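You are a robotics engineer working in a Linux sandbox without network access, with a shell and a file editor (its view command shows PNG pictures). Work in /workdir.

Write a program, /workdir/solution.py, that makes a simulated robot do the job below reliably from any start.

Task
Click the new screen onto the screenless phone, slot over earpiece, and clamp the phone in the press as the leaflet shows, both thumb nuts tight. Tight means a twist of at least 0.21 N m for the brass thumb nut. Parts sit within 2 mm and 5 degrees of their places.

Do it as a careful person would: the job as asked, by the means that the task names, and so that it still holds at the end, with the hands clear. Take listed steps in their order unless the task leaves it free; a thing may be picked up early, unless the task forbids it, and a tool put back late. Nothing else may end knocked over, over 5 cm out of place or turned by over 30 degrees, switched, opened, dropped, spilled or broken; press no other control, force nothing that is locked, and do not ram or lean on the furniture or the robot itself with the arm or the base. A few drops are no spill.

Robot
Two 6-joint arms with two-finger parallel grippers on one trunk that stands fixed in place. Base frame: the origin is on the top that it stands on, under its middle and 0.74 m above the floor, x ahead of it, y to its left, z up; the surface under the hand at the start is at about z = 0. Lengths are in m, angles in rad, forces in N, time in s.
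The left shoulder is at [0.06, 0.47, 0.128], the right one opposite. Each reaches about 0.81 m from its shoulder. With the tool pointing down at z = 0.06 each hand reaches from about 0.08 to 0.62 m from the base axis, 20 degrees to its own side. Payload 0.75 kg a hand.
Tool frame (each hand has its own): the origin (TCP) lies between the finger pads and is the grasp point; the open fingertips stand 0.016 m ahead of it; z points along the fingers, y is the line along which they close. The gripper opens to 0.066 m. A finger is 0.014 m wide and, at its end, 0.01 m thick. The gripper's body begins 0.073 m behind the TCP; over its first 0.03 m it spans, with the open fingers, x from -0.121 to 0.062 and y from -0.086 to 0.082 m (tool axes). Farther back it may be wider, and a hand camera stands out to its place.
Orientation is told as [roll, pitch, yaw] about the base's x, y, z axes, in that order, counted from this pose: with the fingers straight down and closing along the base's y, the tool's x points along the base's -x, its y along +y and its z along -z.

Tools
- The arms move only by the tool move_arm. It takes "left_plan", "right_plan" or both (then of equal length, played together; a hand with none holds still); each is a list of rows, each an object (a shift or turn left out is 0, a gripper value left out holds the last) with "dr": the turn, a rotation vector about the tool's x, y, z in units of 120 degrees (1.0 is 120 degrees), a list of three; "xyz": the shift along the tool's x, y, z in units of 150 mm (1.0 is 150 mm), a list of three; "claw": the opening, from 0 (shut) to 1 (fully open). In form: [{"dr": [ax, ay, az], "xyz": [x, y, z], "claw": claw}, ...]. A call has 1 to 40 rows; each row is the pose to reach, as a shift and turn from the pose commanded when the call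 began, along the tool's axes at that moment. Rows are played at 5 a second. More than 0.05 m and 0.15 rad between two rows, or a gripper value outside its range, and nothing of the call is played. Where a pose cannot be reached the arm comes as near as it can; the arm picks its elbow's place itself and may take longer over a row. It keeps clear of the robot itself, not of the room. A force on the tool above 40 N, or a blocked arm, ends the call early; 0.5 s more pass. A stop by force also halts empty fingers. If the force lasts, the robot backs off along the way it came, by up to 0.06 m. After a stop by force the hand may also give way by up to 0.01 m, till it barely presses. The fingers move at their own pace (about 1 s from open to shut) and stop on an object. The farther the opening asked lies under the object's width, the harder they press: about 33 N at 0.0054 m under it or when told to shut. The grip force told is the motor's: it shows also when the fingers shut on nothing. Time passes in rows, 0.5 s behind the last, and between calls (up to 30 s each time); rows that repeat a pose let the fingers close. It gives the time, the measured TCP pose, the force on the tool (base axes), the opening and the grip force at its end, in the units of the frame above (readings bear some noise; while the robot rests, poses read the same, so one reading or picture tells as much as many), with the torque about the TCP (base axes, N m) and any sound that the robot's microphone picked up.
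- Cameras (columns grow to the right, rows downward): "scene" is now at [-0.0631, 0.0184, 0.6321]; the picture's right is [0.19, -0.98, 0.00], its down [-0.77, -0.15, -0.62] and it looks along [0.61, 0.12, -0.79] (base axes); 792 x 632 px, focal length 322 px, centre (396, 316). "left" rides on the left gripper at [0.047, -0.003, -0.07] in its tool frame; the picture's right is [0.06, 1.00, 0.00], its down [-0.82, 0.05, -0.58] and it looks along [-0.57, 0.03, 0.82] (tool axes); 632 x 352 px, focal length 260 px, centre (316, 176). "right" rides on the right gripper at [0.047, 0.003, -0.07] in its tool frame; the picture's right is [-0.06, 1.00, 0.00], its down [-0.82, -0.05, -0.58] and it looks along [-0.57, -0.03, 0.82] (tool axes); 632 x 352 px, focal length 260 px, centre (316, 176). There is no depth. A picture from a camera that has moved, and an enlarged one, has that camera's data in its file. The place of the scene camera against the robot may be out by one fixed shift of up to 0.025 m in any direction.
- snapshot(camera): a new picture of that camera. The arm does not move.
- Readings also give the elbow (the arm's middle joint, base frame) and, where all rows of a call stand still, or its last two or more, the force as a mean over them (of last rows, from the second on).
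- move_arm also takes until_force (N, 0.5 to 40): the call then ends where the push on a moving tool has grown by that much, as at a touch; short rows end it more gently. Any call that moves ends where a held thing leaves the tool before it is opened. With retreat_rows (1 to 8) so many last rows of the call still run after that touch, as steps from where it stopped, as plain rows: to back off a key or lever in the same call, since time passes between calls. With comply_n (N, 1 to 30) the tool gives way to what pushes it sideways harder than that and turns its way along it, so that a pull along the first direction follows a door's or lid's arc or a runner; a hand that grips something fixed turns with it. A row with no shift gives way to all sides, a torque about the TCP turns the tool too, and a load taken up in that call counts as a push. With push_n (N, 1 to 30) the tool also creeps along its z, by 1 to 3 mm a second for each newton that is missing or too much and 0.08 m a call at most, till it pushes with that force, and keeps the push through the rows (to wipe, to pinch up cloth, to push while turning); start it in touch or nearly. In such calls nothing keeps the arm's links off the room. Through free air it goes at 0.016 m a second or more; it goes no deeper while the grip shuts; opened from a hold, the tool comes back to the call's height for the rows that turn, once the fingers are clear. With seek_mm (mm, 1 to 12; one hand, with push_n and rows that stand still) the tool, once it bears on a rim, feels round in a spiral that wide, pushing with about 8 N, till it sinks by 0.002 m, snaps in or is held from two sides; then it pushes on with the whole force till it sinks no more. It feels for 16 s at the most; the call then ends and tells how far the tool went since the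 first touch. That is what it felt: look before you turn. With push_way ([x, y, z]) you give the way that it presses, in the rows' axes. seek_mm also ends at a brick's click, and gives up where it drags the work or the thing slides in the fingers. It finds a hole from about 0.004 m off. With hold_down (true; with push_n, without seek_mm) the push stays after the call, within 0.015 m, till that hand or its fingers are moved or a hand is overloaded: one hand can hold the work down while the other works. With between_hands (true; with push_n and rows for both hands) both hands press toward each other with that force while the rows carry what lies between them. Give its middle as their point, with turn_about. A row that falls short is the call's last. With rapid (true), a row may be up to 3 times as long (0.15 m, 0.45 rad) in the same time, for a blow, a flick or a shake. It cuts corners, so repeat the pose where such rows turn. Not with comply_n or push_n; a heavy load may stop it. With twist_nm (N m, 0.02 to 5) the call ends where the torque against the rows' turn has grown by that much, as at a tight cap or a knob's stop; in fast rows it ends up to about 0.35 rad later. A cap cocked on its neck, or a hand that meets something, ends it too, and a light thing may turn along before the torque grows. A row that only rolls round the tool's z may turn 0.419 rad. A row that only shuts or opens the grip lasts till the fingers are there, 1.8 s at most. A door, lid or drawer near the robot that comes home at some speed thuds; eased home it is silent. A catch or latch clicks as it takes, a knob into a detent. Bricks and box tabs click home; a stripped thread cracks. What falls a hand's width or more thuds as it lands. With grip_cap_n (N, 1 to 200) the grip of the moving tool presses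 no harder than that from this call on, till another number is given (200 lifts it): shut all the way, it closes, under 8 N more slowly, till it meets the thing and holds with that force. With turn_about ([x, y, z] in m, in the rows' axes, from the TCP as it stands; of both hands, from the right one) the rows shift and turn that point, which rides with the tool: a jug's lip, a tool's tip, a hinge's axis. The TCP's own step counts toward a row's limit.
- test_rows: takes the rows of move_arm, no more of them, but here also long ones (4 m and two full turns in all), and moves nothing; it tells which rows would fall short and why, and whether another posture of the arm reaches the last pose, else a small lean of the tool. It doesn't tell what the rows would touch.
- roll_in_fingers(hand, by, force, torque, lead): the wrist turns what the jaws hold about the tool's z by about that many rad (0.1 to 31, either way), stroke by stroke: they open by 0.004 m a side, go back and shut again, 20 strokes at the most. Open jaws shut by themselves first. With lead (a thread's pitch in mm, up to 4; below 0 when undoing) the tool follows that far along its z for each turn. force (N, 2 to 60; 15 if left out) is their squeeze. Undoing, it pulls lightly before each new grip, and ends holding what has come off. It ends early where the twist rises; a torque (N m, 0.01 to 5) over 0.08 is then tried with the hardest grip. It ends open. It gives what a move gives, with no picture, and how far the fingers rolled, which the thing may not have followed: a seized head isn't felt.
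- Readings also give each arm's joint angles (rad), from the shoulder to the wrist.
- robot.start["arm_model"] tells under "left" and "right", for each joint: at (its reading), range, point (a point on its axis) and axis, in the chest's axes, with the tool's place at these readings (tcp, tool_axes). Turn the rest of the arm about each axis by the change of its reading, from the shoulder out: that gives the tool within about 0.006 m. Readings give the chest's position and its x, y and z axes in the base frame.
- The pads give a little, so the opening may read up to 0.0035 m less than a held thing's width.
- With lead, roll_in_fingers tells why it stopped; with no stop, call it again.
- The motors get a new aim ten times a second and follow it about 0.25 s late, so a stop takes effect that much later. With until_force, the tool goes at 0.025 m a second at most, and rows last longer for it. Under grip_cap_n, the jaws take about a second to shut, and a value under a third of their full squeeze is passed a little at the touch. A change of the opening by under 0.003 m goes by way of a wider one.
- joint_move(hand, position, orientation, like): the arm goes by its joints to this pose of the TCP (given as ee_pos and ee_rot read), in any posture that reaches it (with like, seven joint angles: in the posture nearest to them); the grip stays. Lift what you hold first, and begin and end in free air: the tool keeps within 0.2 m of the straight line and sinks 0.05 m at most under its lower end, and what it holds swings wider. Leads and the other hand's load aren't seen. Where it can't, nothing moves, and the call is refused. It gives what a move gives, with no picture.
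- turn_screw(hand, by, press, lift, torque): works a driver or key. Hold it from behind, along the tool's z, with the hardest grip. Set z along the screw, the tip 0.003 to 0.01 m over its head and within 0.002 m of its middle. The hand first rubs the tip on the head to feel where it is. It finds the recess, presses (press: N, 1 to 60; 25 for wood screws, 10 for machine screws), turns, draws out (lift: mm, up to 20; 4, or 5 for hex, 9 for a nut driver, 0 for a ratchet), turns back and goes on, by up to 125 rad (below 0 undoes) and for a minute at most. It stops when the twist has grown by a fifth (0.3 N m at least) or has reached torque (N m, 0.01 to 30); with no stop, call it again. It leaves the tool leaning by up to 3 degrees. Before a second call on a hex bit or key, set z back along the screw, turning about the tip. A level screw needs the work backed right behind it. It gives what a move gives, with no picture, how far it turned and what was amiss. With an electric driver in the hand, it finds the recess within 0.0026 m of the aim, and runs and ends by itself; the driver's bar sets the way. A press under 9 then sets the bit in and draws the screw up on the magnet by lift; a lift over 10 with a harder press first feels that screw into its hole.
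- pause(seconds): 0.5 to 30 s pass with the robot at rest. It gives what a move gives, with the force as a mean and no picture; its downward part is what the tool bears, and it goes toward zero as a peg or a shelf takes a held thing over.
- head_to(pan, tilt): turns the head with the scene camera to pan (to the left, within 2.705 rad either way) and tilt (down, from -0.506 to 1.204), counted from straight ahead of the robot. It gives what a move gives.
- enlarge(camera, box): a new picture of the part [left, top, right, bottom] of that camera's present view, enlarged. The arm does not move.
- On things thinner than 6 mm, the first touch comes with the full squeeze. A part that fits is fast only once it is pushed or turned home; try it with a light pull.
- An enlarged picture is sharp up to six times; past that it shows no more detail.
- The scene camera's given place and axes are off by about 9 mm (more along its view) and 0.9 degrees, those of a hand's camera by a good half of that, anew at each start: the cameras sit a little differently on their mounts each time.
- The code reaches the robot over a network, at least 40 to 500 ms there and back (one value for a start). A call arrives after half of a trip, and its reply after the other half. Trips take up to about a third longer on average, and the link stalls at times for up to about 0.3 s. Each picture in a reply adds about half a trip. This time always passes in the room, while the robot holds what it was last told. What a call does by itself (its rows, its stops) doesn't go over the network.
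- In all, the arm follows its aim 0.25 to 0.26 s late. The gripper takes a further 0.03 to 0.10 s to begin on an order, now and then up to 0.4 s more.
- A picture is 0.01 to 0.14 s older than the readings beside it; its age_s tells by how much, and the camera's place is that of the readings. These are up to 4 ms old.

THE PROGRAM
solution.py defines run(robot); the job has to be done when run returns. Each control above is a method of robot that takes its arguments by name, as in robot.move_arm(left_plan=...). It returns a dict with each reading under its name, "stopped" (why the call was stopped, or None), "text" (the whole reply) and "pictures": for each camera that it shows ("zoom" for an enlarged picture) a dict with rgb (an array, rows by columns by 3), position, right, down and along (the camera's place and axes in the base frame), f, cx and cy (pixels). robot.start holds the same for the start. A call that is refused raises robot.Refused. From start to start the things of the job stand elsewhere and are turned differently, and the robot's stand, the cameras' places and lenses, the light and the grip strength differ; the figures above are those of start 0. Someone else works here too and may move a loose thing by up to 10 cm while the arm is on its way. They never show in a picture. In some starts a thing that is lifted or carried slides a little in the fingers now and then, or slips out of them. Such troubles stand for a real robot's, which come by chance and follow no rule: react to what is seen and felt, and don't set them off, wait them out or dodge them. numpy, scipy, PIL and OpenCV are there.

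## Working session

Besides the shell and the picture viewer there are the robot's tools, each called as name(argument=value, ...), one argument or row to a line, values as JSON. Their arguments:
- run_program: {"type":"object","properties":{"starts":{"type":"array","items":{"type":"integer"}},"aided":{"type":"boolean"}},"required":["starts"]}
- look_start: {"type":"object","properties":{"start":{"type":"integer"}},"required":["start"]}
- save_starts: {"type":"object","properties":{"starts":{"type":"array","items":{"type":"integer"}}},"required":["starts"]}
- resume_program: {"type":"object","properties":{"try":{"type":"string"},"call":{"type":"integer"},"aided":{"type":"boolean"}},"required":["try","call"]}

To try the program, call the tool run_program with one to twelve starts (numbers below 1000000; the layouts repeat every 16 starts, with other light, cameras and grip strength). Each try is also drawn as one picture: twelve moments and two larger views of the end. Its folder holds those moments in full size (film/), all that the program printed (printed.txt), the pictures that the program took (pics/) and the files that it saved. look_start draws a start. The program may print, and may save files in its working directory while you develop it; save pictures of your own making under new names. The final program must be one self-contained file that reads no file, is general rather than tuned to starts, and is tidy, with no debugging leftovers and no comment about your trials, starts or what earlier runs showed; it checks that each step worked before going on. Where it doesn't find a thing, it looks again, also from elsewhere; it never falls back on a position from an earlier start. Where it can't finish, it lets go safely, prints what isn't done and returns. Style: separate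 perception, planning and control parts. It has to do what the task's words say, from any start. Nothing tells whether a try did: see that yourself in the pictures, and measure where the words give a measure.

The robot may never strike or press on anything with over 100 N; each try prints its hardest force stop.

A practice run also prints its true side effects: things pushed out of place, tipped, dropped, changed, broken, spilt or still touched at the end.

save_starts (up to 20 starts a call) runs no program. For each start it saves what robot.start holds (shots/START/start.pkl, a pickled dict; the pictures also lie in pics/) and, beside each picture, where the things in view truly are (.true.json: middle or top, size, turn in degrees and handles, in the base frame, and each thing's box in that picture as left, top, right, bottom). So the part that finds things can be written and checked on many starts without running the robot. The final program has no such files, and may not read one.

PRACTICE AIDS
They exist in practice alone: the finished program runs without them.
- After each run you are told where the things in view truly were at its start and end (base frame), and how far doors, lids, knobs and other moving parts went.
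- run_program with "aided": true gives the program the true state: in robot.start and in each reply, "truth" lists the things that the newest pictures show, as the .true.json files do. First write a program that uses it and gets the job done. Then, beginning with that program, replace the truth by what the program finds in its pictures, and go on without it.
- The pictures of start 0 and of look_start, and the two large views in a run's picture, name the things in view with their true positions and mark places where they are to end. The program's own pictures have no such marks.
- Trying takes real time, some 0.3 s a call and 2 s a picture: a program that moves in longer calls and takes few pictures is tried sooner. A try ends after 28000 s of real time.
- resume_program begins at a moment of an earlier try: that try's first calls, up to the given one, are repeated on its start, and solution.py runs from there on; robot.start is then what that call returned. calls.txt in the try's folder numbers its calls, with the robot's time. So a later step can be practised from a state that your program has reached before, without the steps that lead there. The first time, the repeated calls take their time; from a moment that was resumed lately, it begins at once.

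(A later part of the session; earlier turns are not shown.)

run_program(
  starts=[401,402,403,405,407,409,411,412,413,415],
)

```text
start 401: the program ran to its end; ended at 879 s after 500 calls; force stops 0; side effects: none; picture: runs/049_start401/film.png
truly, at the start (base frame, m): green phone mould middle [0.186, 0.068, 0.006], turned 131.0 degrees; screenless pink phone middle [0.263, -0.263, 0.018], turned -93.0 degrees; black press pad middle [0.241, 0.3, 0.018], turned -92.0 degrees; red pressure plate middle [0.323, 0.297, 0.019], turned -92.0 degrees; new white screen middle [0.348, -0.268, 0.015], turned -93.0 degrees; brass thumb nut middle [0.072, -0.18, 0.008], turned -164.0 degrees; brass thumb nut middle [0.252, -0.158, 0.008], turned 43.0 degrees; grey screen mat middle [0.339, -0.29, 0.007], turned -93.0 degrees; screen press leaflet middle [0.57, 0.109, 0.133], turned -101.0 degrees; grey press mat middle [0.239, 0.3, 0.007], turned -92.0 degrees
truly, at the end (base frame, m): green phone mould middle [0.32, 0.011, 0.02], turned 90.0 degrees; screenless pink phone middle [0.32, 0.01, 0.025], turned -90.0 degrees; black press pad middle [0.32, 0.01, 0.033], turned -90.0 degrees; red pressure plate middle [0.32, 0.01, 0.042], turned -90.0 degrees; new white screen middle [0.32, 0.01, 0.028], turned -90.0 degrees; brass thumb nut middle [0.32, 0.094, 0.055], turned 91.0 degrees; brass thumb nut middle [0.32, -0.074, 0.055], turned -23.0 degrees; grey press mat middle [0.239, 0.3, 0.007], turned -92.0 degrees; grey screen mat middle [0.339, -0.29, 0.007], turned -93.0 degrees
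Trying again: the right arm was stopped in row 11 (right hand): the held thing left the tool.
Trying again: the right arm was stopped in row 7 (right hand): the held thing left the tool.
The screen is on and clamped. The nuts withstood 0.35 and 0.36 N m.

start 402: the program ran to its end; ended at 575 s after 406 calls; force stops 0; side effects: none; picture: runs/049_start402/film.png
truly, at the start (base frame, m): green phone mould middle [0.211, -0.03, 0.018], turned -68.0 degrees; screenless pink phone middle [0.233, -0.391, 0.018], turned -75.0 degrees; black press pad middle [0.292, 0.243, 0.018], turned -113.0 degrees; red pressure plate middle [0.367, 0.211, 0.019], turned -113.0 degrees; new white screen middle [0.316, -0.369, 0.015], turned -75.0 degrees; brass thumb nut middle [0.046, -0.282, 0.008], turned -72.0 degrees; brass thumb nut middle [0.418, -0.119, 0.008], turned -144.0 degrees; grey screen mat middle [0.314, -0.393, 0.007], turned -75.0 degrees; screen press leaflet middle [0.606, -0.125, 0.133], turned -92.0 degrees; grey press mat middle [0.29, 0.244, 0.007], turned -113.0 degrees
truly, at the end (base frame, m): green phone mould middle [0.27, -0.09, 0.02], turned -90.0 degrees; screenless pink phone middle [0.27, -0.09, 0.025], turned -90.0 degrees; black press pad middle [0.271, -0.091, 0.033], turned -90.0 degrees; red pressure plate middle [0.27, -0.09, 0.042], turned -90.0 degrees; new white screen middle [0.27, -0.09, 0.028], turned -90.0 degrees; brass thumb nut middle [0.27, -0.006, 0.055], turned -112.0 degrees; brass thumb nut middle [0.27, -0.174, 0.055], turned 151.0 degrees; grey screen mat middle [0.314, -0.393, 0.007], turned -75.0 degrees; grey press mat middle [0.29, 0.244, 0.007], turned -113.0 degrees
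The screen is on and clamped. The nuts withstood 0.35 and 0.36 N m.

start 403: the program ran to its end; ended at 576 s after 385 calls; force stops 0; side effects: none; picture: runs/049_start403/film.png
truly, at the start (base frame, m): green phone mould middle [0.075, 0.223, 0.006], turned -112.0 degrees; screenless pink phone middle [0.271, -0.11, 0.018], turned -95.0 degrees; black press pad middle [0.392, 0.443, 0.018], turned -90.0 degrees; red pressure plate middle [0.474, 0.443, 0.019], turned -90.0 degrees; new white screen middle [0.357, -0.116, 0.015], turned -95.0 degrees; brass thumb nut middle [0.113, 0.078, 0.008], turned -27.0 degrees; brass thumb nut middle [0.351, -0.217, 0.012], turned -169.0 degrees; grey press mat middle [0.39, 0.443, 0.007], turned -90.0 degrees; grey screen mat middle [0.347, -0.138, 0.007], turned -95.0 degrees; screen press leaflet middle [0.636, 0.201, 0.133], turned -91.0 degrees
truly, at the end (base frame, m): green phone mould middle [0.321, 0.159, 0.02], turned -90.0 degrees; screenless pink phone middle [0.321, 0.159, 0.025], turned -90.0 degrees; black press pad middle [0.32, 0.16, 0.033], turned -90.0 degrees; red pressure plate middle [0.32, 0.159, 0.042], turned -90.0 degrees; brass thumb nut middle [0.32, 0.244, 0.055], turned -59.0 degrees; brass thumb nut middle [0.32, 0.076, 0.055], turned 155.0 degrees; grey press mat middle [0.39, 0.443, 0.007], turned -90.0 degrees; grey screen mat middle [0.347, -0.138, 0.007], turned -95.0 degrees; screen press leaflet middle [0.636, 0.201, 0.133], turned -91.0 degrees
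Trying again: the nut is not where it was.
The screen is on and clamped. The nuts withstood 0.40 and 0.40 N m.

start 405: the program ran to its end; ended at 792 s after 527 calls; force stops 1, the hardest at 40 N; side effects: none; picture: runs/049_start405/film.png
truly, at the start (base frame, m): green phone mould middle [0.105, 0.168, 0.006], turned -68.0 degrees; screenless pink phone middle [0.29, -0.305, 0.018], turned -83.0 degrees; black press pad middle [0.291, 0.292, 0.018], turned -112.0 degrees; red pressure plate middle [0.367, 0.262, 0.019], turned -112.0 degrees; new white screen middle [0.375, -0.294, 0.015], turned -83.0 degrees; brass thumb nut middle [0.178, -0.062, 0.008], turned 52.0 degrees; brass thumb nut middle [0.466, 0.022, 0.008], turned 164.0 degrees; grey press mat middle [0.289, 0.293, 0.007], turned -112.0 degrees; grey screen mat middle [0.37, -0.317, 0.007], turned -83.0 degrees; screen press leaflet middle [0.647, -0.027, 0.133], turned -95.0 degrees
truly, at the end (base frame, m): green phone mould middle [0.32, -0.04, 0.02], turned -90.0 degrees; screenless pink phone middle [0.32, -0.04, 0.025], turned -90.0 degrees; black press pad middle [0.32, -0.04, 0.033], turned -90.0 degrees; red pressure plate middle [0.32, -0.04, 0.042], turned -90.0 degrees; new white screen middle [0.32, -0.04, 0.028], turned -90.0 degrees; brass thumb nut middle [0.32, -0.124, 0.055], turned -31.0 degrees; brass thumb nut middle [0.32, 0.044, 0.055], turned 32.0 degrees; grey screen mat middle [0.37, -0.317, 0.007], turned -83.0 degrees; grey press mat middle [0.289, 0.293, 0.007], turned -112.0 degrees
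Trying again: the left arm was stopped in row 4 (left hand): the force on the tool passed its limit at 40 N (the readings are from after the stop).
While putting the mould back: the left arm was stopped in row 5 (left hand): the held thing left the tool.
Trying again: the mould is not to be seen in the press.
The screen is on and clamped. The nuts withstood 0.38 and 0.40 N m.

start 407: the program ran to its end; ended at 1402 s after 822 calls; force stops 0; side effects: none; picture: runs/049_start407/film.png
truly, at the start (base frame, m): green phone mould middle [0.155, 0.086, 0.009], turned 81.0 degrees; screenless pink phone middle [0.251, -0.288, 0.018], turned -82.0 degrees; black press pad middle [0.265, 0.285, 0.018], turned -76.0 degrees; red pressure plate middle [0.345, 0.305, 0.019], turned -76.0 degrees; new white screen middle [0.336, -0.276, 0.015], turned -82.0 degrees; brass thumb nut middle [0.154, -0.057, 0.008], turned -56.0 degrees; brass thumb nut middle [0.425, -0.017, 0.008], turned 54.0 degrees; grey press mat middle [0.263, 0.284, 0.007], turned -76.0 degrees; screen press leaflet middle [0.61, -0.057, 0.133], turned -86.0 degrees; grey screen mat middle [0.331, -0.299, 0.007], turned -82.0 degrees
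truly, at the end (base frame, m): green phone mould middle [0.32, 0.009, 0.02], turned 90.0 degrees; screenless pink phone middle [0.32, 0.009, 0.025], turned -90.0 degrees; black press pad middle [0.319, 0.009, 0.033], turned -90.0 degrees; red pressure plate middle [0.319, 0.009, 0.042], turned -90.0 degrees; new white screen middle [0.32, 0.009, 0.028], turned -90.0 degrees; brass thumb nut middle [0.32, 0.094, 0.055], turned 46.0 degrees; brass thumb nut middle [0.32, -0.074, 0.055], turned 165.0 degrees; grey screen mat middle [0.331, -0.299, 0.007], turned -82.0 degrees; grey press mat middle [0.263, 0.284, 0.007], turned -76.0 degrees
Trying again: the nut does not go in.
Trying again: the nut does not go in.
Trying again: the screen has come loose.
Trying again: the screen has come loose.
Stopped: the screen has come loose. Not done: tighten the nuts.

start 409: the program ran to its end; ended at 788 s after 459 calls; force stops 0; side effects: none; picture: runs/049_start409/film.png
truly, at the start (base frame, m): green phone mould middle [0.208, 0.275, 0.014], turned 35.0 degrees; screenless pink phone middle [0.2, -0.3, 0.018], turned -102.0 degrees; black press pad middle [0.367, 0.248, 0.018], turned -97.0 degrees; red pressure plate middle [0.449, 0.239, 0.019], turned -97.0 degrees; new white screen middle [0.284, -0.318, 0.015], turned -102.0 degrees; brass thumb nut middle [0.194, -0.404, 0.012], turned 74.0 degrees; brass thumb nut middle [0.225, -0.118, 0.008], turned 58.0 degrees; grey press mat middle [0.365, 0.248, 0.007], turned -97.0 degrees; grey screen mat middle [0.271, -0.338, 0.007], turned -102.0 degrees; screen press leaflet middle [0.641, 0.045, 0.133], turned -83.0 degrees
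truly, at the end (base frame, m): green phone mould middle [0.32, -0.039, 0.02], turned 90.0 degrees; screenless pink phone middle [0.32, -0.039, 0.025], turned -90.0 degrees; black press pad middle [0.32, -0.041, 0.033], turned -90.0 degrees; red pressure plate middle [0.32, -0.04, 0.042], turned -90.0 degrees; new white screen middle [0.32, -0.039, 0.028], turned -90.0 degrees; brass thumb nut middle [0.32, 0.044, 0.055], turned 47.0 degrees; brass thumb nut middle [0.32, -0.124, 0.055], turned -37.0 degrees; grey screen mat middle [0.271, -0.338, 0.007], turned -102.0 degrees; grey press mat middle [0.365, 0.248, 0.007], turned -97.0 degrees
Trying again: the right arm was stopped in row 8 (right hand): the held thing left the tool.
Trying again: the nut is not where it was.
The screen is on and clamped. The nuts withstood 0.35 and 0.41 N m.

start 411: the program ran to its end; ended at 791 s after 452 calls; force stops 0; side effects: none; picture: runs/049_start411/film.png
truly, at the start (base frame, m): green phone mould middle [0.345, -0.065, 0.02], turned 139.0 degrees; screenless pink phone middle [0.216, -0.298, 0.018], turned -97.0 degrees; black press pad middle [0.292, 0.269, 0.018], turned -82.0 degrees; red pressure plate middle [0.373, 0.28, 0.019], turned -82.0 degrees; new white screen middle [0.301, -0.309, 0.015], turned -97.0 degrees; brass thumb nut middle [0.442, 0.062, 0.008], turned -99.0 degrees; brass thumb nut middle [0.517, -0.26, 0.008], turned -77.0 degrees; screen press leaflet middle [0.618, 0.032, 0.133], turned -103.0 degrees; grey press mat middle [0.29, 0.269, 0.007], turned -82.0 degrees; grey screen mat middle [0.29, -0.33, 0.007], turned -97.0 degrees
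truly, at the end (base frame, m): green phone mould middle [0.32, -0.04, 0.02], turned 90.0 degrees; screenless pink phone middle [0.32, -0.04, 0.025], turned -90.0 degrees; black press pad middle [0.319, -0.039, 0.033], turned -90.0 degrees; red pressure plate middle [0.32, -0.04, 0.042], turned -90.0 degrees; new white screen middle [0.32, -0.04, 0.028], turned -90.0 degrees; brass thumb nut middle [0.32, 0.044, 0.055], turned -155.0 degrees; brass thumb nut middle [0.32, -0.124, 0.055], turned 109.0 degrees; grey screen mat middle [0.29, -0.33, 0.007], turned -97.0 degrees; grey press mat middle [0.29, 0.269, 0.007], turned -82.0 degrees
Trying again: the right arm was stopped in row 10 (right hand): the held thing left the tool.
Trying again: the left arm was stopped in row 7 (left hand): the held thing left the tool.
The screen is on and clamped. The nuts withstood 0.32 and 0.35 N m.

start 412: the program ran to its end; ended at 1041 s after 493 calls; force stops 0; side effects: none; picture: runs/049_start412/film.png
truly, at the start (base frame, m): green phone mould middle [0.182, 0.28, 0.014], turned 62.0 degrees; screenless pink phone middle [0.221, -0.282, 0.018], turned -62.0 degrees; black press pad middle [0.318, 0.263, 0.018], turned -107.0 degrees; red pressure plate middle [0.397, 0.239, 0.019], turned -107.0 degrees; new white screen middle [0.297, -0.242, 0.015], turned -62.0 degrees; brass thumb nut middle [0.414, -0.282, 0.012], turned 45.0 degrees; brass thumb nut middle [0.31, -0.342, 0.012], turned 93.0 degrees; grey screen mat middle [0.301, -0.265, 0.007], turned -62.0 degrees; grey press mat middle [0.316, 0.264, 0.007], turned -107.0 degrees; screen press leaflet middle [0.61, 0.027, 0.133], turned -90.0 degrees
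truly, at the end (base frame, m): green phone mould middle [0.269, 0.009, 0.02], turned 90.0 degrees; screenless pink phone middle [0.269, 0.009, 0.025], turned -90.0 degrees; black press pad middle [0.27, 0.009, 0.033], turned -90.0 degrees; red pressure plate middle [0.27, 0.009, 0.042], turned -90.0 degrees; new white screen middle [0.269, 0.009, 0.029], turned -90.0 degrees; brass thumb nut middle [0.27, 0.094, 0.055], turned -46.0 degrees; brass thumb nut middle [0.27, -0.074, 0.055], turned 67.0 degrees; grey screen mat middle [0.301, -0.265, 0.007], turned -62.0 degrees; grey press mat middle [0.316, 0.264, 0.007], turned -107.0 degrees
Trying again: the right arm was stopped in row 11 (right hand): the held thing left the tool.
The screen is on and clamped. The nuts withstood 0.37 and 0.36 N m.

start 413: the program ran to its end; ended at 747 s after 426 calls; force stops 0; side effects: none; picture: runs/049_start413/film.png
truly, at the start (base frame, m): green phone mould middle [0.084, 0.23, 0.015], turned -150.0 degrees; screenless pink phone middle [0.149, -0.255, 0.018], turned -76.0 degrees; black press pad middle [0.262, 0.291, 0.018], turned -105.0 degrees; red pressure plate middle [0.342, 0.27, 0.019], turned -105.0 degrees; new white screen middle [0.232, -0.234, 0.015], turned -76.0 degrees; brass thumb nut middle [0.396, 0.048, 0.008], turned -173.0 degrees; brass thumb nut middle [0.363, -0.009, 0.008], turned 33.0 degrees; grey press mat middle [0.26, 0.292, 0.007], turned -105.0 degrees; grey screen mat middle [0.23, -0.257, 0.007], turned -76.0 degrees; screen press leaflet middle [0.573, -0.028, 0.133], turned -88.0 degrees
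truly, at the end (base frame, m): green phone mould middle [0.27, 0.01, 0.02], turned -90.0 degrees; screenless pink phone middle [0.27, 0.01, 0.025], turned -90.0 degrees; black press pad middle [0.271, 0.011, 0.033], turned -90.0 degrees; red pressure plate middle [0.27, 0.009, 0.042], turned -90.0 degrees; new white screen middle [0.27, 0.01, 0.028], turned -90.0 degrees; brass thumb nut middle [0.27, 0.094, 0.055], turned 41.0 degrees; brass thumb nut middle [0.27, -0.074, 0.055], turned -78.0 degrees; grey press mat middle [0.261, 0.292, 0.007], turned -105.0 degrees; grey screen mat middle [0.23, -0.257, 0.007], turned -76.0 degrees
The screen is on and clamped. The nuts withstood 0.35 and 0.38 N m.

start 415: the program ran to its end; ended at 797 s after 512 calls; force stops 0; side effects: none; picture: runs/049_start415/film.png
truly, at the start (base frame, m): green phone mould middle [0.186, 0.314, 0.015], turned -145.0 degrees; screenless pink phone middle [0.169, -0.194, 0.018], turned -107.0 degrees; black press pad middle [0.335, 0.364, 0.018], turned -84.0 degrees; red pressure plate middle [0.416, 0.372, 0.019], turned -84.0 degrees; new white screen middle [0.251, -0.219, 0.015], turned -107.0 degrees; brass thumb nut middle [0.422, 0.161, 0.008], turned 38.0 degrees; brass thumb nut middle [0.15, -0.293, 0.012], turned 35.0 degrees; grey press mat middle [0.333, 0.364, 0.007], turned -84.0 degrees; screen press leaflet middle [0.587, -0.042, 0.133], turned -98.0 degrees; grey screen mat middle [0.237, -0.237, 0.007], turned -107.0 degrees
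truly, at the end (base frame, m): green phone mould middle [0.32, 0.059, 0.02], turned -90.0 degrees; screenless pink phone middle [0.32, 0.059, 0.025], turned -90.0 degrees; black press pad middle [0.32, 0.059, 0.033], turned -90.0 degrees; red pressure plate middle [0.32, 0.06, 0.042], turned -90.0 degrees; new white screen middle [0.32, 0.059, 0.028], turned -89.0 degrees; brass thumb nut middle [0.32, 0.144, 0.055], turned 46.0 degrees; brass thumb nut middle [0.32, -0.024, 0.055], turned -171.0 degrees; grey press mat middle [0.333, 0.364, 0.007], turned -84.0 degrees; grey screen mat middle [0.237, -0.237, 0.007], turned -107.0 degrees
Trying again: the nut is not where it was.
Trying again: the nut does not go in.
The screen is on and clamped. The nuts withstood 0.36 and 0.39 N m.
```

```bash
cd /workdir; ls runs/049_start407 | head -30; ls runs/049_start407/pics | wc -l; wc runs/049_start407/calls.txt; grep -n -i -E 'snap|pop|heard|thud' runs/049_start407/calls.txt | cut -c1-200 | head -40; head -5 runs/049_start407/calls.txt | cut -c1-300
```

```text
calls.txt
film
film.png
pics
printed.txt
solution.py
360
  822  3288 17317 runs/049_start407/calls.txt
3:3 4.7 s snapshot
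13:13 23.0 s snapshot
15:15 28.9 s snapshot
17:17 31.5 s snapshot
22:22 40.7 s snapshot
24:24 43.8 s snapshot
28:28 48.4 s snapshot
31:31 50.8 s snapshot
36:36 57.0 s snapshot
41:41 70.6 s snapshot
43:43 73.1 s snapshot
47:47 82.0 s snapshot
49:49 85.4 s snapshot
52:52 88.5 s snapshot
55:55 90.7 s snapshot
58:58 93.3 s snapshot
62:62 96.9 s snapshot
65:65 102.3 s snapshot
67:67 104.9 s snapshot
71:71 114.0 s snapshot
73:73 117.5 s snapshot
79:79 125.2 s snapshot
86:86 132.7 s snapshot
91:91 138.1 s snapshot
96:96 152.8 s snapshot
101:101 158.6 s snapshot
104:104 163.8 s snapshot
106:106 166.3 s snapshot
110:110 174.1 s snapshot
112:112 177.4 s snapshot
115:115 180.7 s snapshot
118:118 183.2 s snapshot
123:123 189.2 s snapshot
126:126 194.2 s snapshot
128:128 196.7 s snapshot
132:132 205.1 s snapshot
134:134 208.6 s snapshot
137:137 212.1 s snapshot
140:140 214.8 s snapshot
145:145 220.6 s snapshot
1 2.5 s joint_move
2 4.6 s joint_move
3 4.7 s snapshot
4 5.4 s enlarge
5 6.5 s enlarge
```

View /workdir/runs/049_start407/film.png

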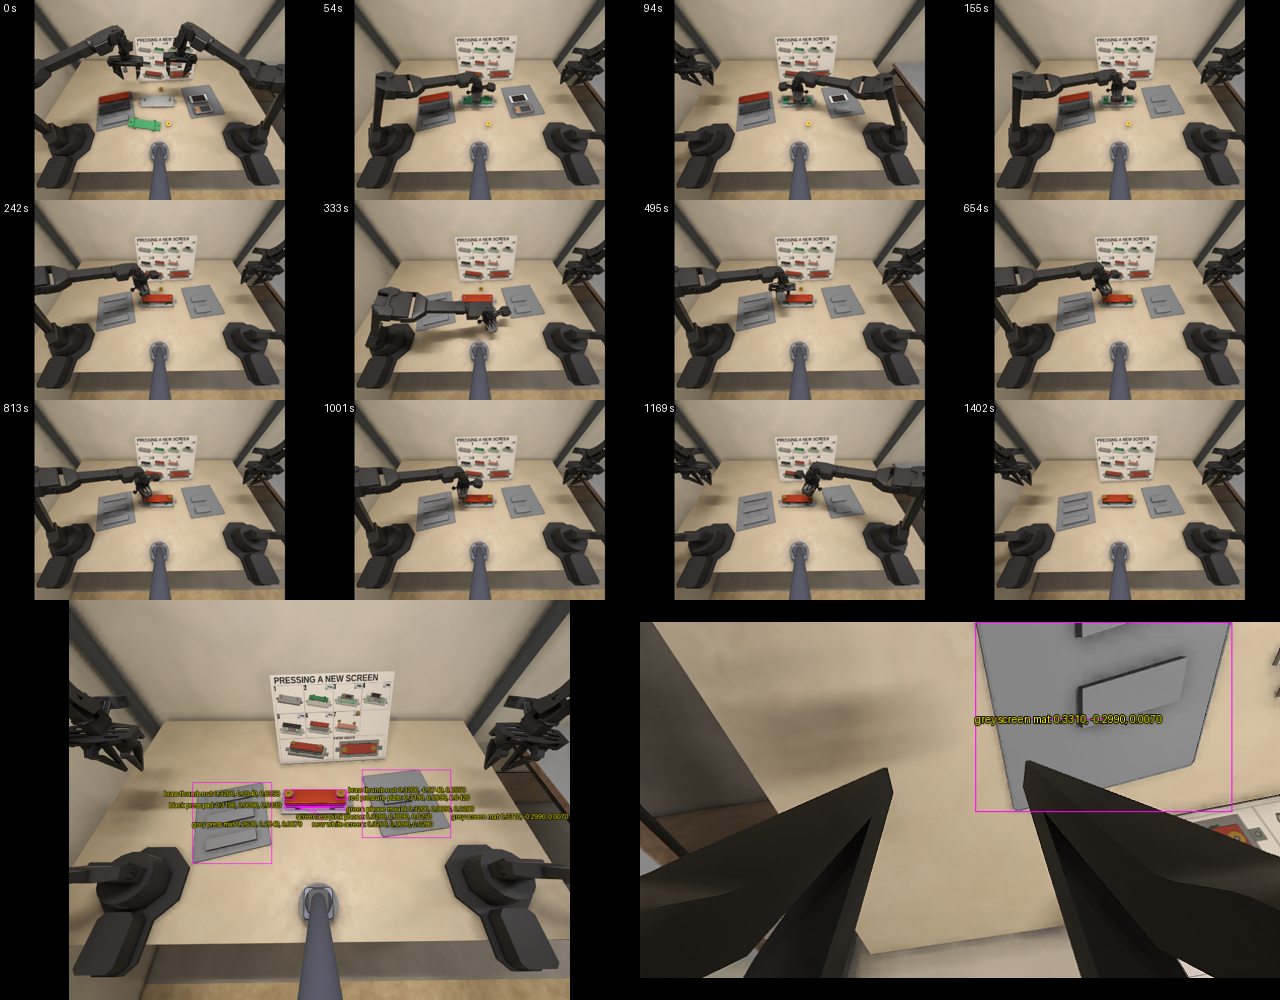

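```bash
cd /workdir; for r in runs/047_start*; do echo "== $r"; grep -E 'TURN|heard|=== step [78]' $r/log.txt | sed -n '/step 7/,$p' | cut -c1-150 | sed -e 's/move_arm stopped: None//' ; done | head -330
```

```text
== runs/047_start304
[151  610s] === step 7 run the nuts down
[325 1011s] === step 8 tighten the nuts
[333 1027s] TURN 1 (1.2, False) 0.02 S z 48.10
[345 1053s] TURN 0 (1.2, False) 0.02 S z 48.10
[356 1076s] TURN 1 (0.4, False) 0.02 S z 48.10
[366 1097s] TURN 0 (0.8, False) 0.04 S z 48.10
[376 1119s] TURN 1 (0.8, False) 0.03 S z 48.10
[386 1141s] TURN 0 (0.8, False) 0.03 S z 48.10
[397 1167s] TURN 1 (0.8, False) 0.06 S z 48.10
[409 1192s] TURN 0 (0.8, False) 0.08 S z 48.10
[419 1216s] TURN 1 (0.8, False) 0.10 S z 48.10
[432 1242s] TURN 0 (0.8, False) 0.44 S z 48.10
[451 1278s] TURN 1 (0.8, False) 0.35 S z 48.10
[464 1303s] TURN 0 (0.8, False) 0.35 S z 48.10
== runs/047_start305
== runs/047_start306
[162  633s] === step 7 run the nuts down
[279  903s] === step 8 tighten the nuts
[287  913s] TURN 1 (1.2, False) -0.00 S z 48.10
[297  927s] TURN 0 (1.2, False) 0.00 S z 48.10
[305  939s] TURN 1 (0.4, False) -0.03 S z 48.10
[313  951s] TURN 0 (0.8, False) 0.01 S z 48.10
[323  968s] TURN 1 (0.8, False) 0.07 S z 48.10
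[331  987s] TURN 0 (0.8, False) 0.03 S z 48.10
[340 1006s] TURN 1 (0.8, False) 0.10 S z 48.10
[349 1029s] TURN 0 (0.8, False) 0.10 S z 48.10
[366 1066s] TURN 1 (0.8, False) 0.37 S z 48.10
[384 1104s] TURN 0 (0.8, False) 0.35 S z 48.10
[393 1122s] TURN 1 (0.8, False) 0.44 S z 48.10
== runs/047_start307
[149  573s] === step 7 run the nuts down
[273  872s] === step 8 tighten the nuts
[281  880s] TURN 1 (1.2, False) -0.00 S z 48.10
[293  892s] TURN 0 (1.2, False) 0.00 S z 48.11
[302  902s] TURN 1 (0.4, False) 0.02 S z 48.10
[311  911s] TURN 0 (0.8, False) -0.01 S z 48.11
[323  923s] TURN 1 (0.8, False) 0.02 S z 48.10
[331  933s] TURN 0 (0.8, False) 0.04 S z 48.11
[339  943s] TURN 1 (0.8, False) 0.08 S z 48.10
[347  954s] TURN 0 (0.8, False) 0.04 S z 48.11
[360  971s]      ['heard: pop']
[362  974s] TURN 1 (0.8, False) 0.38 p z 48.10
[367  981s]      ['heard: snap']
[383 1010s] TURN 0 (0.8, False) 0.25 S z 48.11
[393 1029s] TURN 1 (0.8, False) 0.37 S z 48.10
[400 1041s] TURN 0 (0.8, False) 0.35 S z 48.11
[409 1061s] TURN 1 (0.8, False) 0.40 S z 48.10
== runs/047_start308
[139  545s] === step 7 run the nuts down
[249  800s] === step 8 tighten the nuts
[258  811s] TURN 1 (1.2, False) 0.01 S z 48.10
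[269  823s] TURN 0 (1.2, False) 0.01 S z 48.10
[276  830s] TURN 1 (0.4, False) -0.00 S z 48.10
[285  839s] TURN 0 (0.8, False) 0.05 S z 48.10
[294  849s] TURN 1 (0.8, False) 0.02 S z 48.10
[303  859s] TURN 0 (0.8, False) 0.01 S z 48.10
[311  869s] TURN 1 (0.8, False) 0.05 S z 48.10
[320  880s] TURN 0 (0.8, False) 0.07 S z 48.10
[329  889s] TURN 1 (0.8, False) 0.16 S z 48.10
[345  908s] TURN 0 (0.8, False) 0.41 S z 48.10
[361  929s] TURN 1 (0.8, False) 0.38 S z 48.10
[369  940s] TURN 0 (0.8, False) 0.36 S z 48.10
== runs/047_start309
[155  604s] === step 7 run the nuts down
[269  871s] === step 8 tighten the nuts
[277  881s] TURN 1 (1.2, False) 0.02 S z 48.10
[289  897s] TURN 0 (1.2, False) 0.04 S z 48.10
[300  912s] TURN 1 (0.4, False) 0.04 S z 48.10
[310  927s] TURN 0 (0.8, False) 0.01 S z 48.10
[321  943s] TURN 1 (0.8, False) 0.05 S z 48.10
[331  961s] TURN 0 (0.8, False) 0.05 S z 48.10
[342  983s] TURN 1 (0.8, False) 0.04 S z 48.10
[350 1003s]      ['heard: pop']
[351 1005s] TURN 0 (0.8, False) 0.02 p z 48.10
[360 1030s]      ['heard: snap']
[361 1032s] TURN 1 (0.8, False) 0.10 S z 48.10
[370 1054s]      ['heard: pop']
[371 1056s] TURN 0 (0.8, False) 0.04 p z 48.10
[378 1072s]      ['heard: snap']
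[393 1100s] TURN 1 (0.8, False) 0.23 S z 48.10
[410 1138s] TURN 0 (0.8, False) 0.36 S z 48.10
[420 1160s] TURN 1 (0.8, False) 0.35 S z 48.10
[430 1183s] TURN 0 (0.8, False) 0.40 S z 48.10
== runs/047_start310
[160  599s] === step 7 run the nuts down
[272  850s] === step 8 tighten the nuts
[281  859s] TURN 1 (1.2, False) -0.01 S z 48.10
[294  875s] TURN 0 (1.2, False) 0.03 S z 48.11
[304  889s] TURN 1 (0.4, False) 0.03 S z 48.10
[315  904s] TURN 0 (0.8, False) 0.05 S z 48.11
[325  918s] TURN 1 (0.8, False) 0.01 S z 48.10
[335  932s] TURN 0 (0.8, False) 0.05 S z 48.11
[345  950s] TURN 1 (0.8, False) 0.06 S z 48.10
[356  971s] TURN 0 (0.8, False) 0.07 S z 48.11
[366  995s] TURN 1 (0.8, False) 0.07 S z 48.10
[377 1022s] TURN 0 (0.8, False) 0.08 S z 48.11
[395 1058s] TURN 1 (0.8, False) 0.27 S z 48.10
[416 1097s] TURN 0 (0.8, False) 0.36 S z 48.11
[426 1117s] TURN 1 (0.8, False) 0.36 S z 48.10
[436 1136s] TURN 0 (0.8, False) 0.40 S z 48.11
== runs/047_start314
[155  598s] === step 7 run the nuts down
[277  876s] === step 8 tighten the nuts
[285  884s] TURN 1 (1.2, False) 0.00 S z 48.10
[297  899s] TURN 0 (1.2, False) 0.08 S z 48.11
[307  913s] TURN 1 (0.4, False) 0.04 S z 48.10
[319  927s] TURN 0 (0.8, False) 0.02 S z 48.11
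[329  942s] TURN 1 (0.8, False) 0.03 S z 48.10
[342  959s] TURN 0 (0.8, False) 0.02 S z 48.11
[352  972s] TURN 1 (0.8, False) 0.01 S z 48.10
[362  991s] TURN 0 (0.8, False) 0.07 S z 48.11
[373 1012s] TURN 1 (0.8, False) 0.08 S z 48.10
[382 1032s]      ['heard: pop']
[383 1034s] TURN 0 (0.8, False) 0.02 p z 48.11
[392 1056s]      ['heard: snap']
[405 1079s] TURN 1 (0.8, False) 0.28 S z 48.10
[424 1116s] TURN 0 (0.8, False) 0.35 S z 48.11
[434 1136s] TURN 1 (0.8, False) 0.38 S z 48.10
[448 1161s] TURN 0 (0.8, False) 0.38 S z 48.11
== runs/047_start316
[149  574s] === step 7 run the nuts down
[263  837s] === step 8 tighten the nuts
[272  846s] TURN 1 (1.2, False) -0.00 S z 48.10
[285  862s] TURN 0 (1.2, False) -0.00 S z 48.10
[296  875s] TURN 1 (0.4, False) 0.04 S z 48.10
[306  888s] TURN 0 (0.8, False) 0.04 S z 48.10
[317  902s] TURN 1 (0.8, False) 0.03 S z 48.10
[327  915s] TURN 0 (0.8, False) 0.05 S z 48.10
[339  933s] TURN 1 (0.8, False) 0.05 S z 48.10
[352  951s] TURN 0 (0.8, False) 0.07 S z 48.10
[370  984s] TURN 1 (0.8, False) 0.27 S z 48.10
[391 1024s] TURN 0 (0.8, False) 0.37 S z 48.10
[403 1053s] TURN 1 (0.8, False) 0.39 S z 48.10
[413 1071s] TURN 0 (0.8, False) 0.44 S z 48.10
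== runs/047_start318
[165  605s] === step 7 run the nuts down
[277  866s] === step 8 tighten the nuts
[286  874s] TURN 1 (1.2, False) 0.06 S z 48.10
[299  890s] TURN 0 (1.2, False) 0.02 S z 48.10
[310  905s] TURN 1 (0.4, False) 0.02 S z 48.10
[320  918s] TURN 0 (0.8, False) 0.07 S z 48.10
[331  931s] TURN 1 (0.8, False) 0.02 S z 48.10
[341  945s] TURN 0 (0.8, False) 0.05 S z 48.10
[351  961s] TURN 1 (0.8, False) 0.04 S z 48.10
[361  977s] TURN 0 (0.8, False) 0.12 S z 48.10
[372  998s] TURN 1 (0.8, False) 0.10 S z 48.10
[385 1025s]      ['heard: pop']
[386 1027s]      ['heard: snap']
[387 1029s] TURN 0 (0.8, False) 0.06 S z 48.10
[396 1052s]      ['heard: pop']
[397 1054s]      ['heard: snap']
[398 1056s] TURN 1 (0.8, False) 0.02 S z 48.10
[409 1078s] TURN 0 (0.8, False) 0.37 S z 48.10
[423 1108s] TURN 1 (0.8, False) 0.35 S z 48.10
[434 1131s] TURN 0 (0.8, False) 0.37 S z 48.10
```

```bash
cd /workdir; ls dev; ls runs | tr '\n' ' '; cat dev/brief.sh; cat dev/seg.sh
```

```text
P.pkl
__pycache__
base.py
brief.sh
cand.py
debug.py
drops.py
exp1.py
exp10.py
exp11.py
exp12.py
exp13.py
exp14.py
exp15.py
exp16.py
exp17.py
exp18.py
exp19.py
exp2.py
exp20.py
exp21.py
exp22.py
exp3.py
exp4.py
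exp5.py
exp6.py
exp7.py
exp8.py
exp9.py
fingerP.pkl
fingers_dev.py
kin.py
m.py
mk.sh
mont.py
off.py
parfit.py
plan_all.py
pushlib.py
seg.sh
shapes_dev.py
t1.py
t2.py
t3.py
t4.py
t5.py
t6.py
tw.sh
util.py
002_start0 003_start0 004_start0 005_start0 006_start0 007_start0 007_start8 008_start0 009_start0 010_start0 011_start0 011_start5 012_start0 013_start0 014_start0 015_start0 016_start0 017_start0 018_start0 019_start0 020_start0 021_start0 022_start0 023_start0 024_start0 025_start0 026_start0 027_start0 028_start0 029_start1 029_start2 029_start3 029_start4 030_start1 031_start4 031_start6 032_start6 033_start6 034_start12 034_start7 035_start12 035_start7 036_start10 036_start9 038_start11 038_start13 038_start14 038_start15 039_start14 040_start104 040_start108 040_start112 040_start113 040_start114 040_start115 040_start116 040_start117 041_start108 042_start108 043_start108 044_start105 044_start106 044_start107 044_start109 044_start110 044_start111 044_start118 044_start119 045_start208 045_start209 045_start210 045_start211 045_start212 045_start213 045_start216 045_start220 045_start222 045_start223 045_start227 045_start228 046_start230 046_start231 046_start232 046_start233 046_start234 046_start235 046_start236 046_start237 046_start239 046_start243 047_start304 047_start305 047_start306 047_start307 047_start308 047_start309 047_start310 047_start314 047_start316 047_start318 048_start305 049_start401 049_start402 049_start403 049_start405 049_start407 049_start409 049_start411 049_start412 049_start413 049_start415 #!/bin/bash
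# brief.sh run_folder : the main events of a try
grep -E "=== step|Trying|While|Stopped|Trouble|heard|stopped: [a-z]|TURN|SOUNDS| False |plan |Error|FORCED|INSTALLED|INSPECTED|find " runs/$1/log.txt | cut -c1-${2:-170}
#!/bin/bash
# seg.sh run from to [width]
awk -F'[][]' -v lo=$2 -v hi=$3 '{split($2,a," "); if (a[1]>=lo && a[1]<=hi) print}' runs/$1/log.txt | cut -c1-${4:-200}
```

```bash
cd /workdir; cat runs/*/log.txt | grep -E "heard" | sed -E 's/^\[[^]]*\] *//' | sed -E 's/stopped: stopped in.*\[/STOP [/' | sort | uniq -c | sort -rn | head -20; echo; awk '{printf "%s:%s:%s ", $1,$2,substr($4,1,1)}' runs/049_start407/calls.txt | fold -w 220 | tail -42
```

```text
    136 move_arm stopped: None ['heard: snap']
     89 move_arm stopped: None ['heard: pop']
      8 pause stopped: None ['heard: snap']
      7 pause stopped: None ['heard: pop']

:135.1:m 89:136.2:m 90:138.0:m 91:138.1:s 92:138.4:e 93:145.3:m 94:146.3:j 95:152.7:m 96:152.8:s 97:153.1:e 98:154.8:m 99:156.5:m 100:158.4:m 101:158.6:s 102:158.9:e 103:163.6:m 104:163.8:s 105:166.1:m 106:166.3:s 107:16
8.4:m 108:170.0:m 109:173.9:m 110:174.1:s 111:177.3:m 112:177.4:s 113:177.7:e 114:180.5:m 115:180.7:s 116:180.9:e 117:183.0:m 118:183.2:s 119:183.4:e 120:185.9:m 121:187.0:m 122:189.0:m 123:189.2:s 124:189.4:e 125:194.1:
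m 126:194.2:s 127:196.5:m 128:196.7:s 129:198.8:m 130:200.4:m 131:204.9:m 132:205.1:s 133:208.4:m 134:208.6:s 135:208.9:e 136:211.9:m 137:212.1:s 138:212.4:e 139:214.6:m 140:214.8:s 141:215.0:e 142:217.3:m 143:218.7:m 14
4:220.4:m 145:220.6:s 146:220.9:e 147:226.5:m 148:226.8:s 149:229.0:m 150:229.2:s 151:231.5:m 152:232.8:m 153:233.9:m 154:238.8:m 155:238.9:s 156:242.4:m 157:242.5:s 158:242.8:e 159:246.4:m 160:246.6:s 161:246.9:e 162:24
9.4:m 163:249.6:s 164:249.8:e 165:252.2:m 166:252.3:s 167:252.8:e 168:254.7:m 169:254.9:s 170:255.1:e 171:257.5:m 172:257.6:s 173:257.9:e 174:260.3:m 175:260.4:s 176:260.7:e 177:262.4:m 178:262.6:s 179:262.9:e 180:265.2:
m 181:265.4:s 182:265.6:e 183:267.8:m 184:268.0:s 185:268.2:e 186:270.1:m 187:270.4:s 188:270.6:e 189:272.8:m 190:272.9:s 191:273.2:e 192:275.5:m 193:275.6:s 194:276.0:e 195:277.9:m 196:284.9:m 197:286.8:m 198:288.2:m 19
9:290.1:m 200:291.2:m 201:298.6:m 202:299.5:j 203:299.6:s 204:300.0:e 205:306.8:m 206:307.0:s 207:307.3:e 208:315.8:m 209:316.7:j 210:323.9:m 211:324.1:s 212:326.2:m 213:326.3:s 214:328.6:m 215:330.0:m 216:331.2:m 217:33
2.6:m 218:333.7:m 219:338.4:m 220:338.5:s 221:341.6:m 222:341.8:s 223:342.0:e 224:344.9:m 225:346.3:m 226:346.5:s 227:346.8:e 228:348.9:m 229:349.0:s 230:349.3:e 231:351.4:m 232:351.6:s 233:351.8:e 234:353.5:m 235:353.7:
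s 236:354.0:e 237:356.2:m 238:356.3:s 239:356.6:e 240:358.8:m 241:359.0:s 242:359.2:e 243:361.0:m 244:361.3:s 245:361.6:e 246:363.7:m 247:363.9:s 248:364.1:e 249:366.3:m 250:366.4:s 251:366.7:e 252:368.4:m 253:368.6:s 25
4:368.9:e 255:370.6:m 256:371.9:m 257:372.1:s 258:372.3:e 259:374.5:m 260:374.7:s 261:374.9:e 262:377.0:m 263:377.2:s 264:377.5:e 265:379.2:m 266:386.2:m 267:388.1:m 268:389.2:m 269:390.9:m 270:391.8:m 271:398.9:m 272:39
9.9:j 273:400.1:s 274:400.4:e 275:407.2:m 276:407.4:s 277:407.7:e 278:415.6:m 279:416.5:j 280:423.8:m 281:423.9:s 282:426.1:m 283:426.2:s 284:428.3:m 285:429.6:m 286:430.9:m 287:435.8:m 288:436.0:s 289:439.3:m 290:439.4:
s 291:439.7:e 292:442.6:m 293:442.8:s 294:443.1:e 295:444.9:m 296:446.2:m 297:446.4:s 298:446.6:e 299:448.8:m 300:449.0:s 301:449.2:e 302:450.7:m 303:452.5:m 304:452.6:s 305:452.9:e 306:455.3:m 307:455.4:s 308:455.7:e 30
9:458.1:m 310:459.4:m 311:461.9:m 312:463.0:m 313:465.9:m 314:469.2:m 315:470.3:m 316:473.1:m 317:476.4:m 318:477.7:m 319:480.6:m 320:483.7:m 321:485.0:m 322:487.9:m 323:491.2:m 324:492.2:m 325:495.1:m 326:498.4:m 327:49
9.5:m 328:502.4:m 329:505.7:m 330:506.8:m 331:509.7:m 332:513.0:m 333:514.0:m 334:517.0:m 335:519.2:m 336:519.4:s 337:519.6:e 338:525.1:m 339:526.0:j 340:532.3:m 341:532.5:s 342:534.6:m 343:534.8:s 344:537.1:m 345:538.4:
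m 346:541.5:m 347:541.7:s 348:544.8:m 349:545.0:s 350:545.3:e 351:548.5:m 352:548.6:s 353:548.9:e 354:550.8:m 355:551.0:s 356:551.2:e 357:553.7:m 358:553.9:s 359:554.1:e 360:555.8:m 361:557.6:m 362:557.8:s 363:558.1:e 36
4:561.5:m 365:561.7:s 366:562.0:e 367:566.6:m 368:567.9:m 369:570.0:m 370:571.2:m 371:574.1:m 372:577.4:m 373:578.5:m 374:581.4:m 375:584.7:m 376:585.8:m 377:588.8:m 378:592.1:m 379:593.2:m 380:596.1:m 381:599.4:m 382:60
0.5:m 383:603.4:m 384:606.6:m 385:607.7:m 386:610.6:m 387:613.9:m 388:615.0:m 389:617.9:m 390:621.2:m 391:622.6:m 392:625.6:m 393:627.9:m 394:628.1:s 395:628.3:e 396:630.9:m 397:632.0:m 398:635.0:m 399:637.3:m 400:637.5:
s 401:637.8:e 402:639.4:m 403:640.5:m 404:641.3:m 405:642.7:m 406:648.1:m 407:649.1:j 408:654.0:m 409:656.0:m 410:657.3:m 411:658.4:m 412:659.5:m 413:660.4:m 414:661.2:m 415:662.1:m 416:663.0:m 417:663.9:m 418:665.0:m 41
9:670.4:m 420:671.3:j 421:676.5:m 422:678.6:m 423:679.9:m 424:680.8:m 425:681.9:m 426:682.8:m 427:683.7:m 428:684.7:m 429:690.1:m 430:691.1:j 431:696.0:m 432:697.9:m 433:699.3:m 434:700.6:m 435:701.8:m 436:703.0:m 437:70
3.9:m 438:704.8:m 439:705.6:m 440:706.7:m 441:711.6:m 442:712.5:j 443:717.8:m 444:719.9:m 445:720.7:m 446:721.8:m 447:722.7:m 448:723.6:m 449:724.5:m 450:725.5:m 451:731.0:m 452:732.0:j 453:737.1:m 454:739.1:m 455:740.1:
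m 456:741.2:m 457:742.1:m 458:743.0:m 459:743.8:m 460:744.9:m 461:749.9:m 462:750.8:j 463:755.9:m 464:757.9:m 465:758.8:m 466:759.9:m 467:760.7:m 468:761.7:m 469:762.7:m 470:763.8:m 471:769.1:m 472:770.1:j 473:775.0:m 47
4:777.0:m 475:778.3:m 476:779.4:m 477:780.5:m 478:781.4:m 479:782.4:m 480:787.4:m 481:788.3:j 482:793.4:m 483:795.5:m 484:796.3:m 485:797.4:m 486:798.3:m 487:799.4:m 488:804.7:m 489:805.7:j 490:810.6:m 491:812.5:m 492:81
3.8:m 493:814.9:m 494:816.0:m 495:816.8:m 496:817.7:m 497:818.6:m 498:819.7:m 499:824.6:m 500:825.5:j 501:830.6:m 502:832.6:m 503:833.5:m 504:834.5:m 505:835.4:m 506:836.5:m 507:837.4:m 508:838.3:m 509:839.1:m 510:840.0:
m 511:841.1:m 512:846.5:m 513:847.4:j 514:852.4:m 515:854.3:m 516:855.5:m 517:856.6:m 518:857.6:m 519:858.5:m 520:859.5:m 521:860.6:m 522:865.5:m 523:866.5:j 524:871.6:m 525:873.8:m 526:874.6:m 527:875.7:m 528:876.6:m 52
9:877.5:m 530:878.4:m 531:879.3:m 532:880.1:m 533:881.0:m 534:881.9:m 535:882.8:m 536:883.9:m 537:889.3:m 538:890.3:j 539:895.4:m 540:897.3:m 541:898.4:m 542:899.5:m 543:900.4:m 544:901.3:m 545:902.1:m 546:903.0:m 547:90
3.9:m 548:904.8:m 549:906.1:m 550:911.0:m 551:911.9:j 552:917.1:m 553:917.2:s 554:917.5:e 555:919.9:m 556:920.8:m 557:922.0:m 558:922.9:m 559:923.8:m 560:924.7:m 561:925.6:m 562:926.4:m 563:927.3:m 564:928.2:m 565:929.1:
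m 566:930.2:m 567:931.3:m 568:932.4:m 569:933.7:m 570:935.1:m 571:940.5:m 572:941.5:j 573:946.4:m 574:948.3:m 575:949.6:m 576:950.9:m 577:952.2:m 578:953.2:m 579:954.5:m 580:956.0:m 581:961.0:m 582:962.0:j 583:967.2:m 58
4:969.2:m 585:970.4:m 586:971.5:m 587:972.8:m 588:974.4:m 589:979.8:m 590:980.8:j 591:985.7:m 592:987.6:m 593:988.9:m 594:990.0:m 595:991.3:m 596:992.8:m 597:993.9:m 598:995.0:m 599:995.8:m 600:996.7:m 601:997.7:m 602:99
8.6:m 603:999.5:m 604:1000.5:m 605:1005.9:m 606:1006.8:j 607:1012.0:m 608:1013.9:m 609:1015.0:m 610:1016.5:m 611:1017.4:m 612:1018.5:m 613:1024.1:m 614:1025.1:j 615:1030.0:m 616:1032.0:m 617:1032.9:m 618:1034.0:m 619:103
4.9:m 620:1036.0:m 621:1041.0:m 622:1041.9:j 623:1047.1:m 624:1049.0:m 625:1049.9:m 626:1051.0:m 627:1051.9:m 628:1052.8:m 629:1053.7:m 630:1054.8:m 631:1060.2:m 632:1061.1:j 633:1066.1:m 634:1068.1:m 635:1069.2:m 636:10
70.3:m 637:1071.2:m 638:1072.2:m 639:1077.2:m 640:1078.1:j 641:1083.3:m 642:1085.3:m 643:1086.2:m 644:1087.3:m 645:1088.2:m 646:1089.0:m 647:1089.9:m 648:1091.0:m 649:1096.4:m 650:1097.4:j 651:1102.3:m 652:1104.2:m 653:1
105.3:m 654:1106.4:m 655:1107.2:m 656:1108.1:m 657:1109.0:m 658:1109.9:m 659:1110.8:m 660:1111.6:m 661:1112.5:m 662:1113.4:m 663:1114.4:m 664:1119.8:m 665:1120.7:j 666:1125.9:m 667:1127.9:m 668:1129.2:m 669:1130.1:m 670:
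1131.2:m 671:1132.1:m 672:1133.0:m 673:1133.8:m 674:1134.9:m 675:1140.3:m 676:1141.3:j 677:1146.5:m 678:1148.6:m 679:1149.8:m 680:1151.1:m 681:1152.0:m 682:1152.9:m 683:1153.8:m 684:1154.7:m 685:1155.6:m 686:1156.5:m 687
:1157.6:m 688:1162.5:m 689:1163.4:j 690:1168.8:m 691:1170.7:m 692:1172.2:m 693:1173.4:m 694:1174.7:m 695:1176.3:m 696:1181.8:m 697:1182.7:j 698:1187.7:m 699:1189.7:m 700:1191.3:m 701:1192.4:m 702:1193.9:m 703:1195.3:m 70
4:1200.3:m 705:1201.2:j 706:1206.4:m 707:1208.3:m 708:1209.6:m 709:1210.7:m 710:1212.0:m 711:1213.5:m 712:1218.9:m 713:1219.9:j 714:1224.9:m 715:1226.8:m 716:1228.2:m 717:1229.7:m 718:1230.8:m 719:1232.1:m 720:1233.5:m 7
21:1234.6:m 722:1235.7:m 723:1236.6:m 724:1237.5:m 725:1238.3:m 726:1239.2:m 727:1240.1:m 728:1241.2:m 729:1246.6:m 730:1247.5:j 731:1252.7:m 732:1254.6:m 733:1255.7:m 734:1256.8:m 735:1257.7:m 736:1258.6:m 737:1259.5:m 
738:1260.4:m 739:1261.2:m 740:1262.3:m 741:1267.8:m 742:1268.8:j 743:1273.7:m 744:1275.7:m 745:1276.5:m 746:1277.6:m 747:1278.5:m 748:1279.4:m 749:1280.4:m 750:1285.4:m 751:1286.3:j 752:1291.4:m 753:1293.3:m 754:1294.2:m
 755:1295.3:m 756:1296.2:m 757:1297.1:m 758:1298.0:m 759:1298.8:m 760:1299.7:m 761:1300.6:m 762:1301.5:m 763:1302.6:m 764:1308.0:m 765:1309.0:j 766:1314.0:m 767:1315.9:m 768:1317.0:m 769:1318.1:m 770:1319.0:m 771:1319.8:
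m 772:1320.7:m 773:1321.8:m 774:1326.8:m 775:1327.7:j 776:1332.9:m 777:1334.8:m 778:1336.2:m 779:1337.1:m 780:1338.2:m 781:1339.0:m 782:1339.9:m 783:1340.9:m 784:1341.8:m 785:1342.6:m 786:1343.6:m 787:1344.5:m 788:1345.4
:m 789:1346.5:m 790:1351.9:m 791:1352.9:j 792:1358.0:m 793:1360.0:m 794:1361.2:m 795:1362.4:m 796:1363.7:m 797:1364.5:m 798:1365.4:m 799:1366.3:m 800:1367.2:m 801:1368.1:m 802:1368.9:m 803:1370.0:m 804:1375.0:m 805:1375.
9:j 806:1381.0:m 807:1383.1:m 808:1384.4:m 809:1385.3:m 810:1386.4:m 811:1387.3:m 812:1388.2:m 813:1389.0:m 814:1389.9:m 815:1390.8:m 816:1391.7:m 817:1392.7:m 818:1393.6:m 819:1394.7:m 820:1395.8:m 821:1401.1:m 822:1402
.3:j 
```

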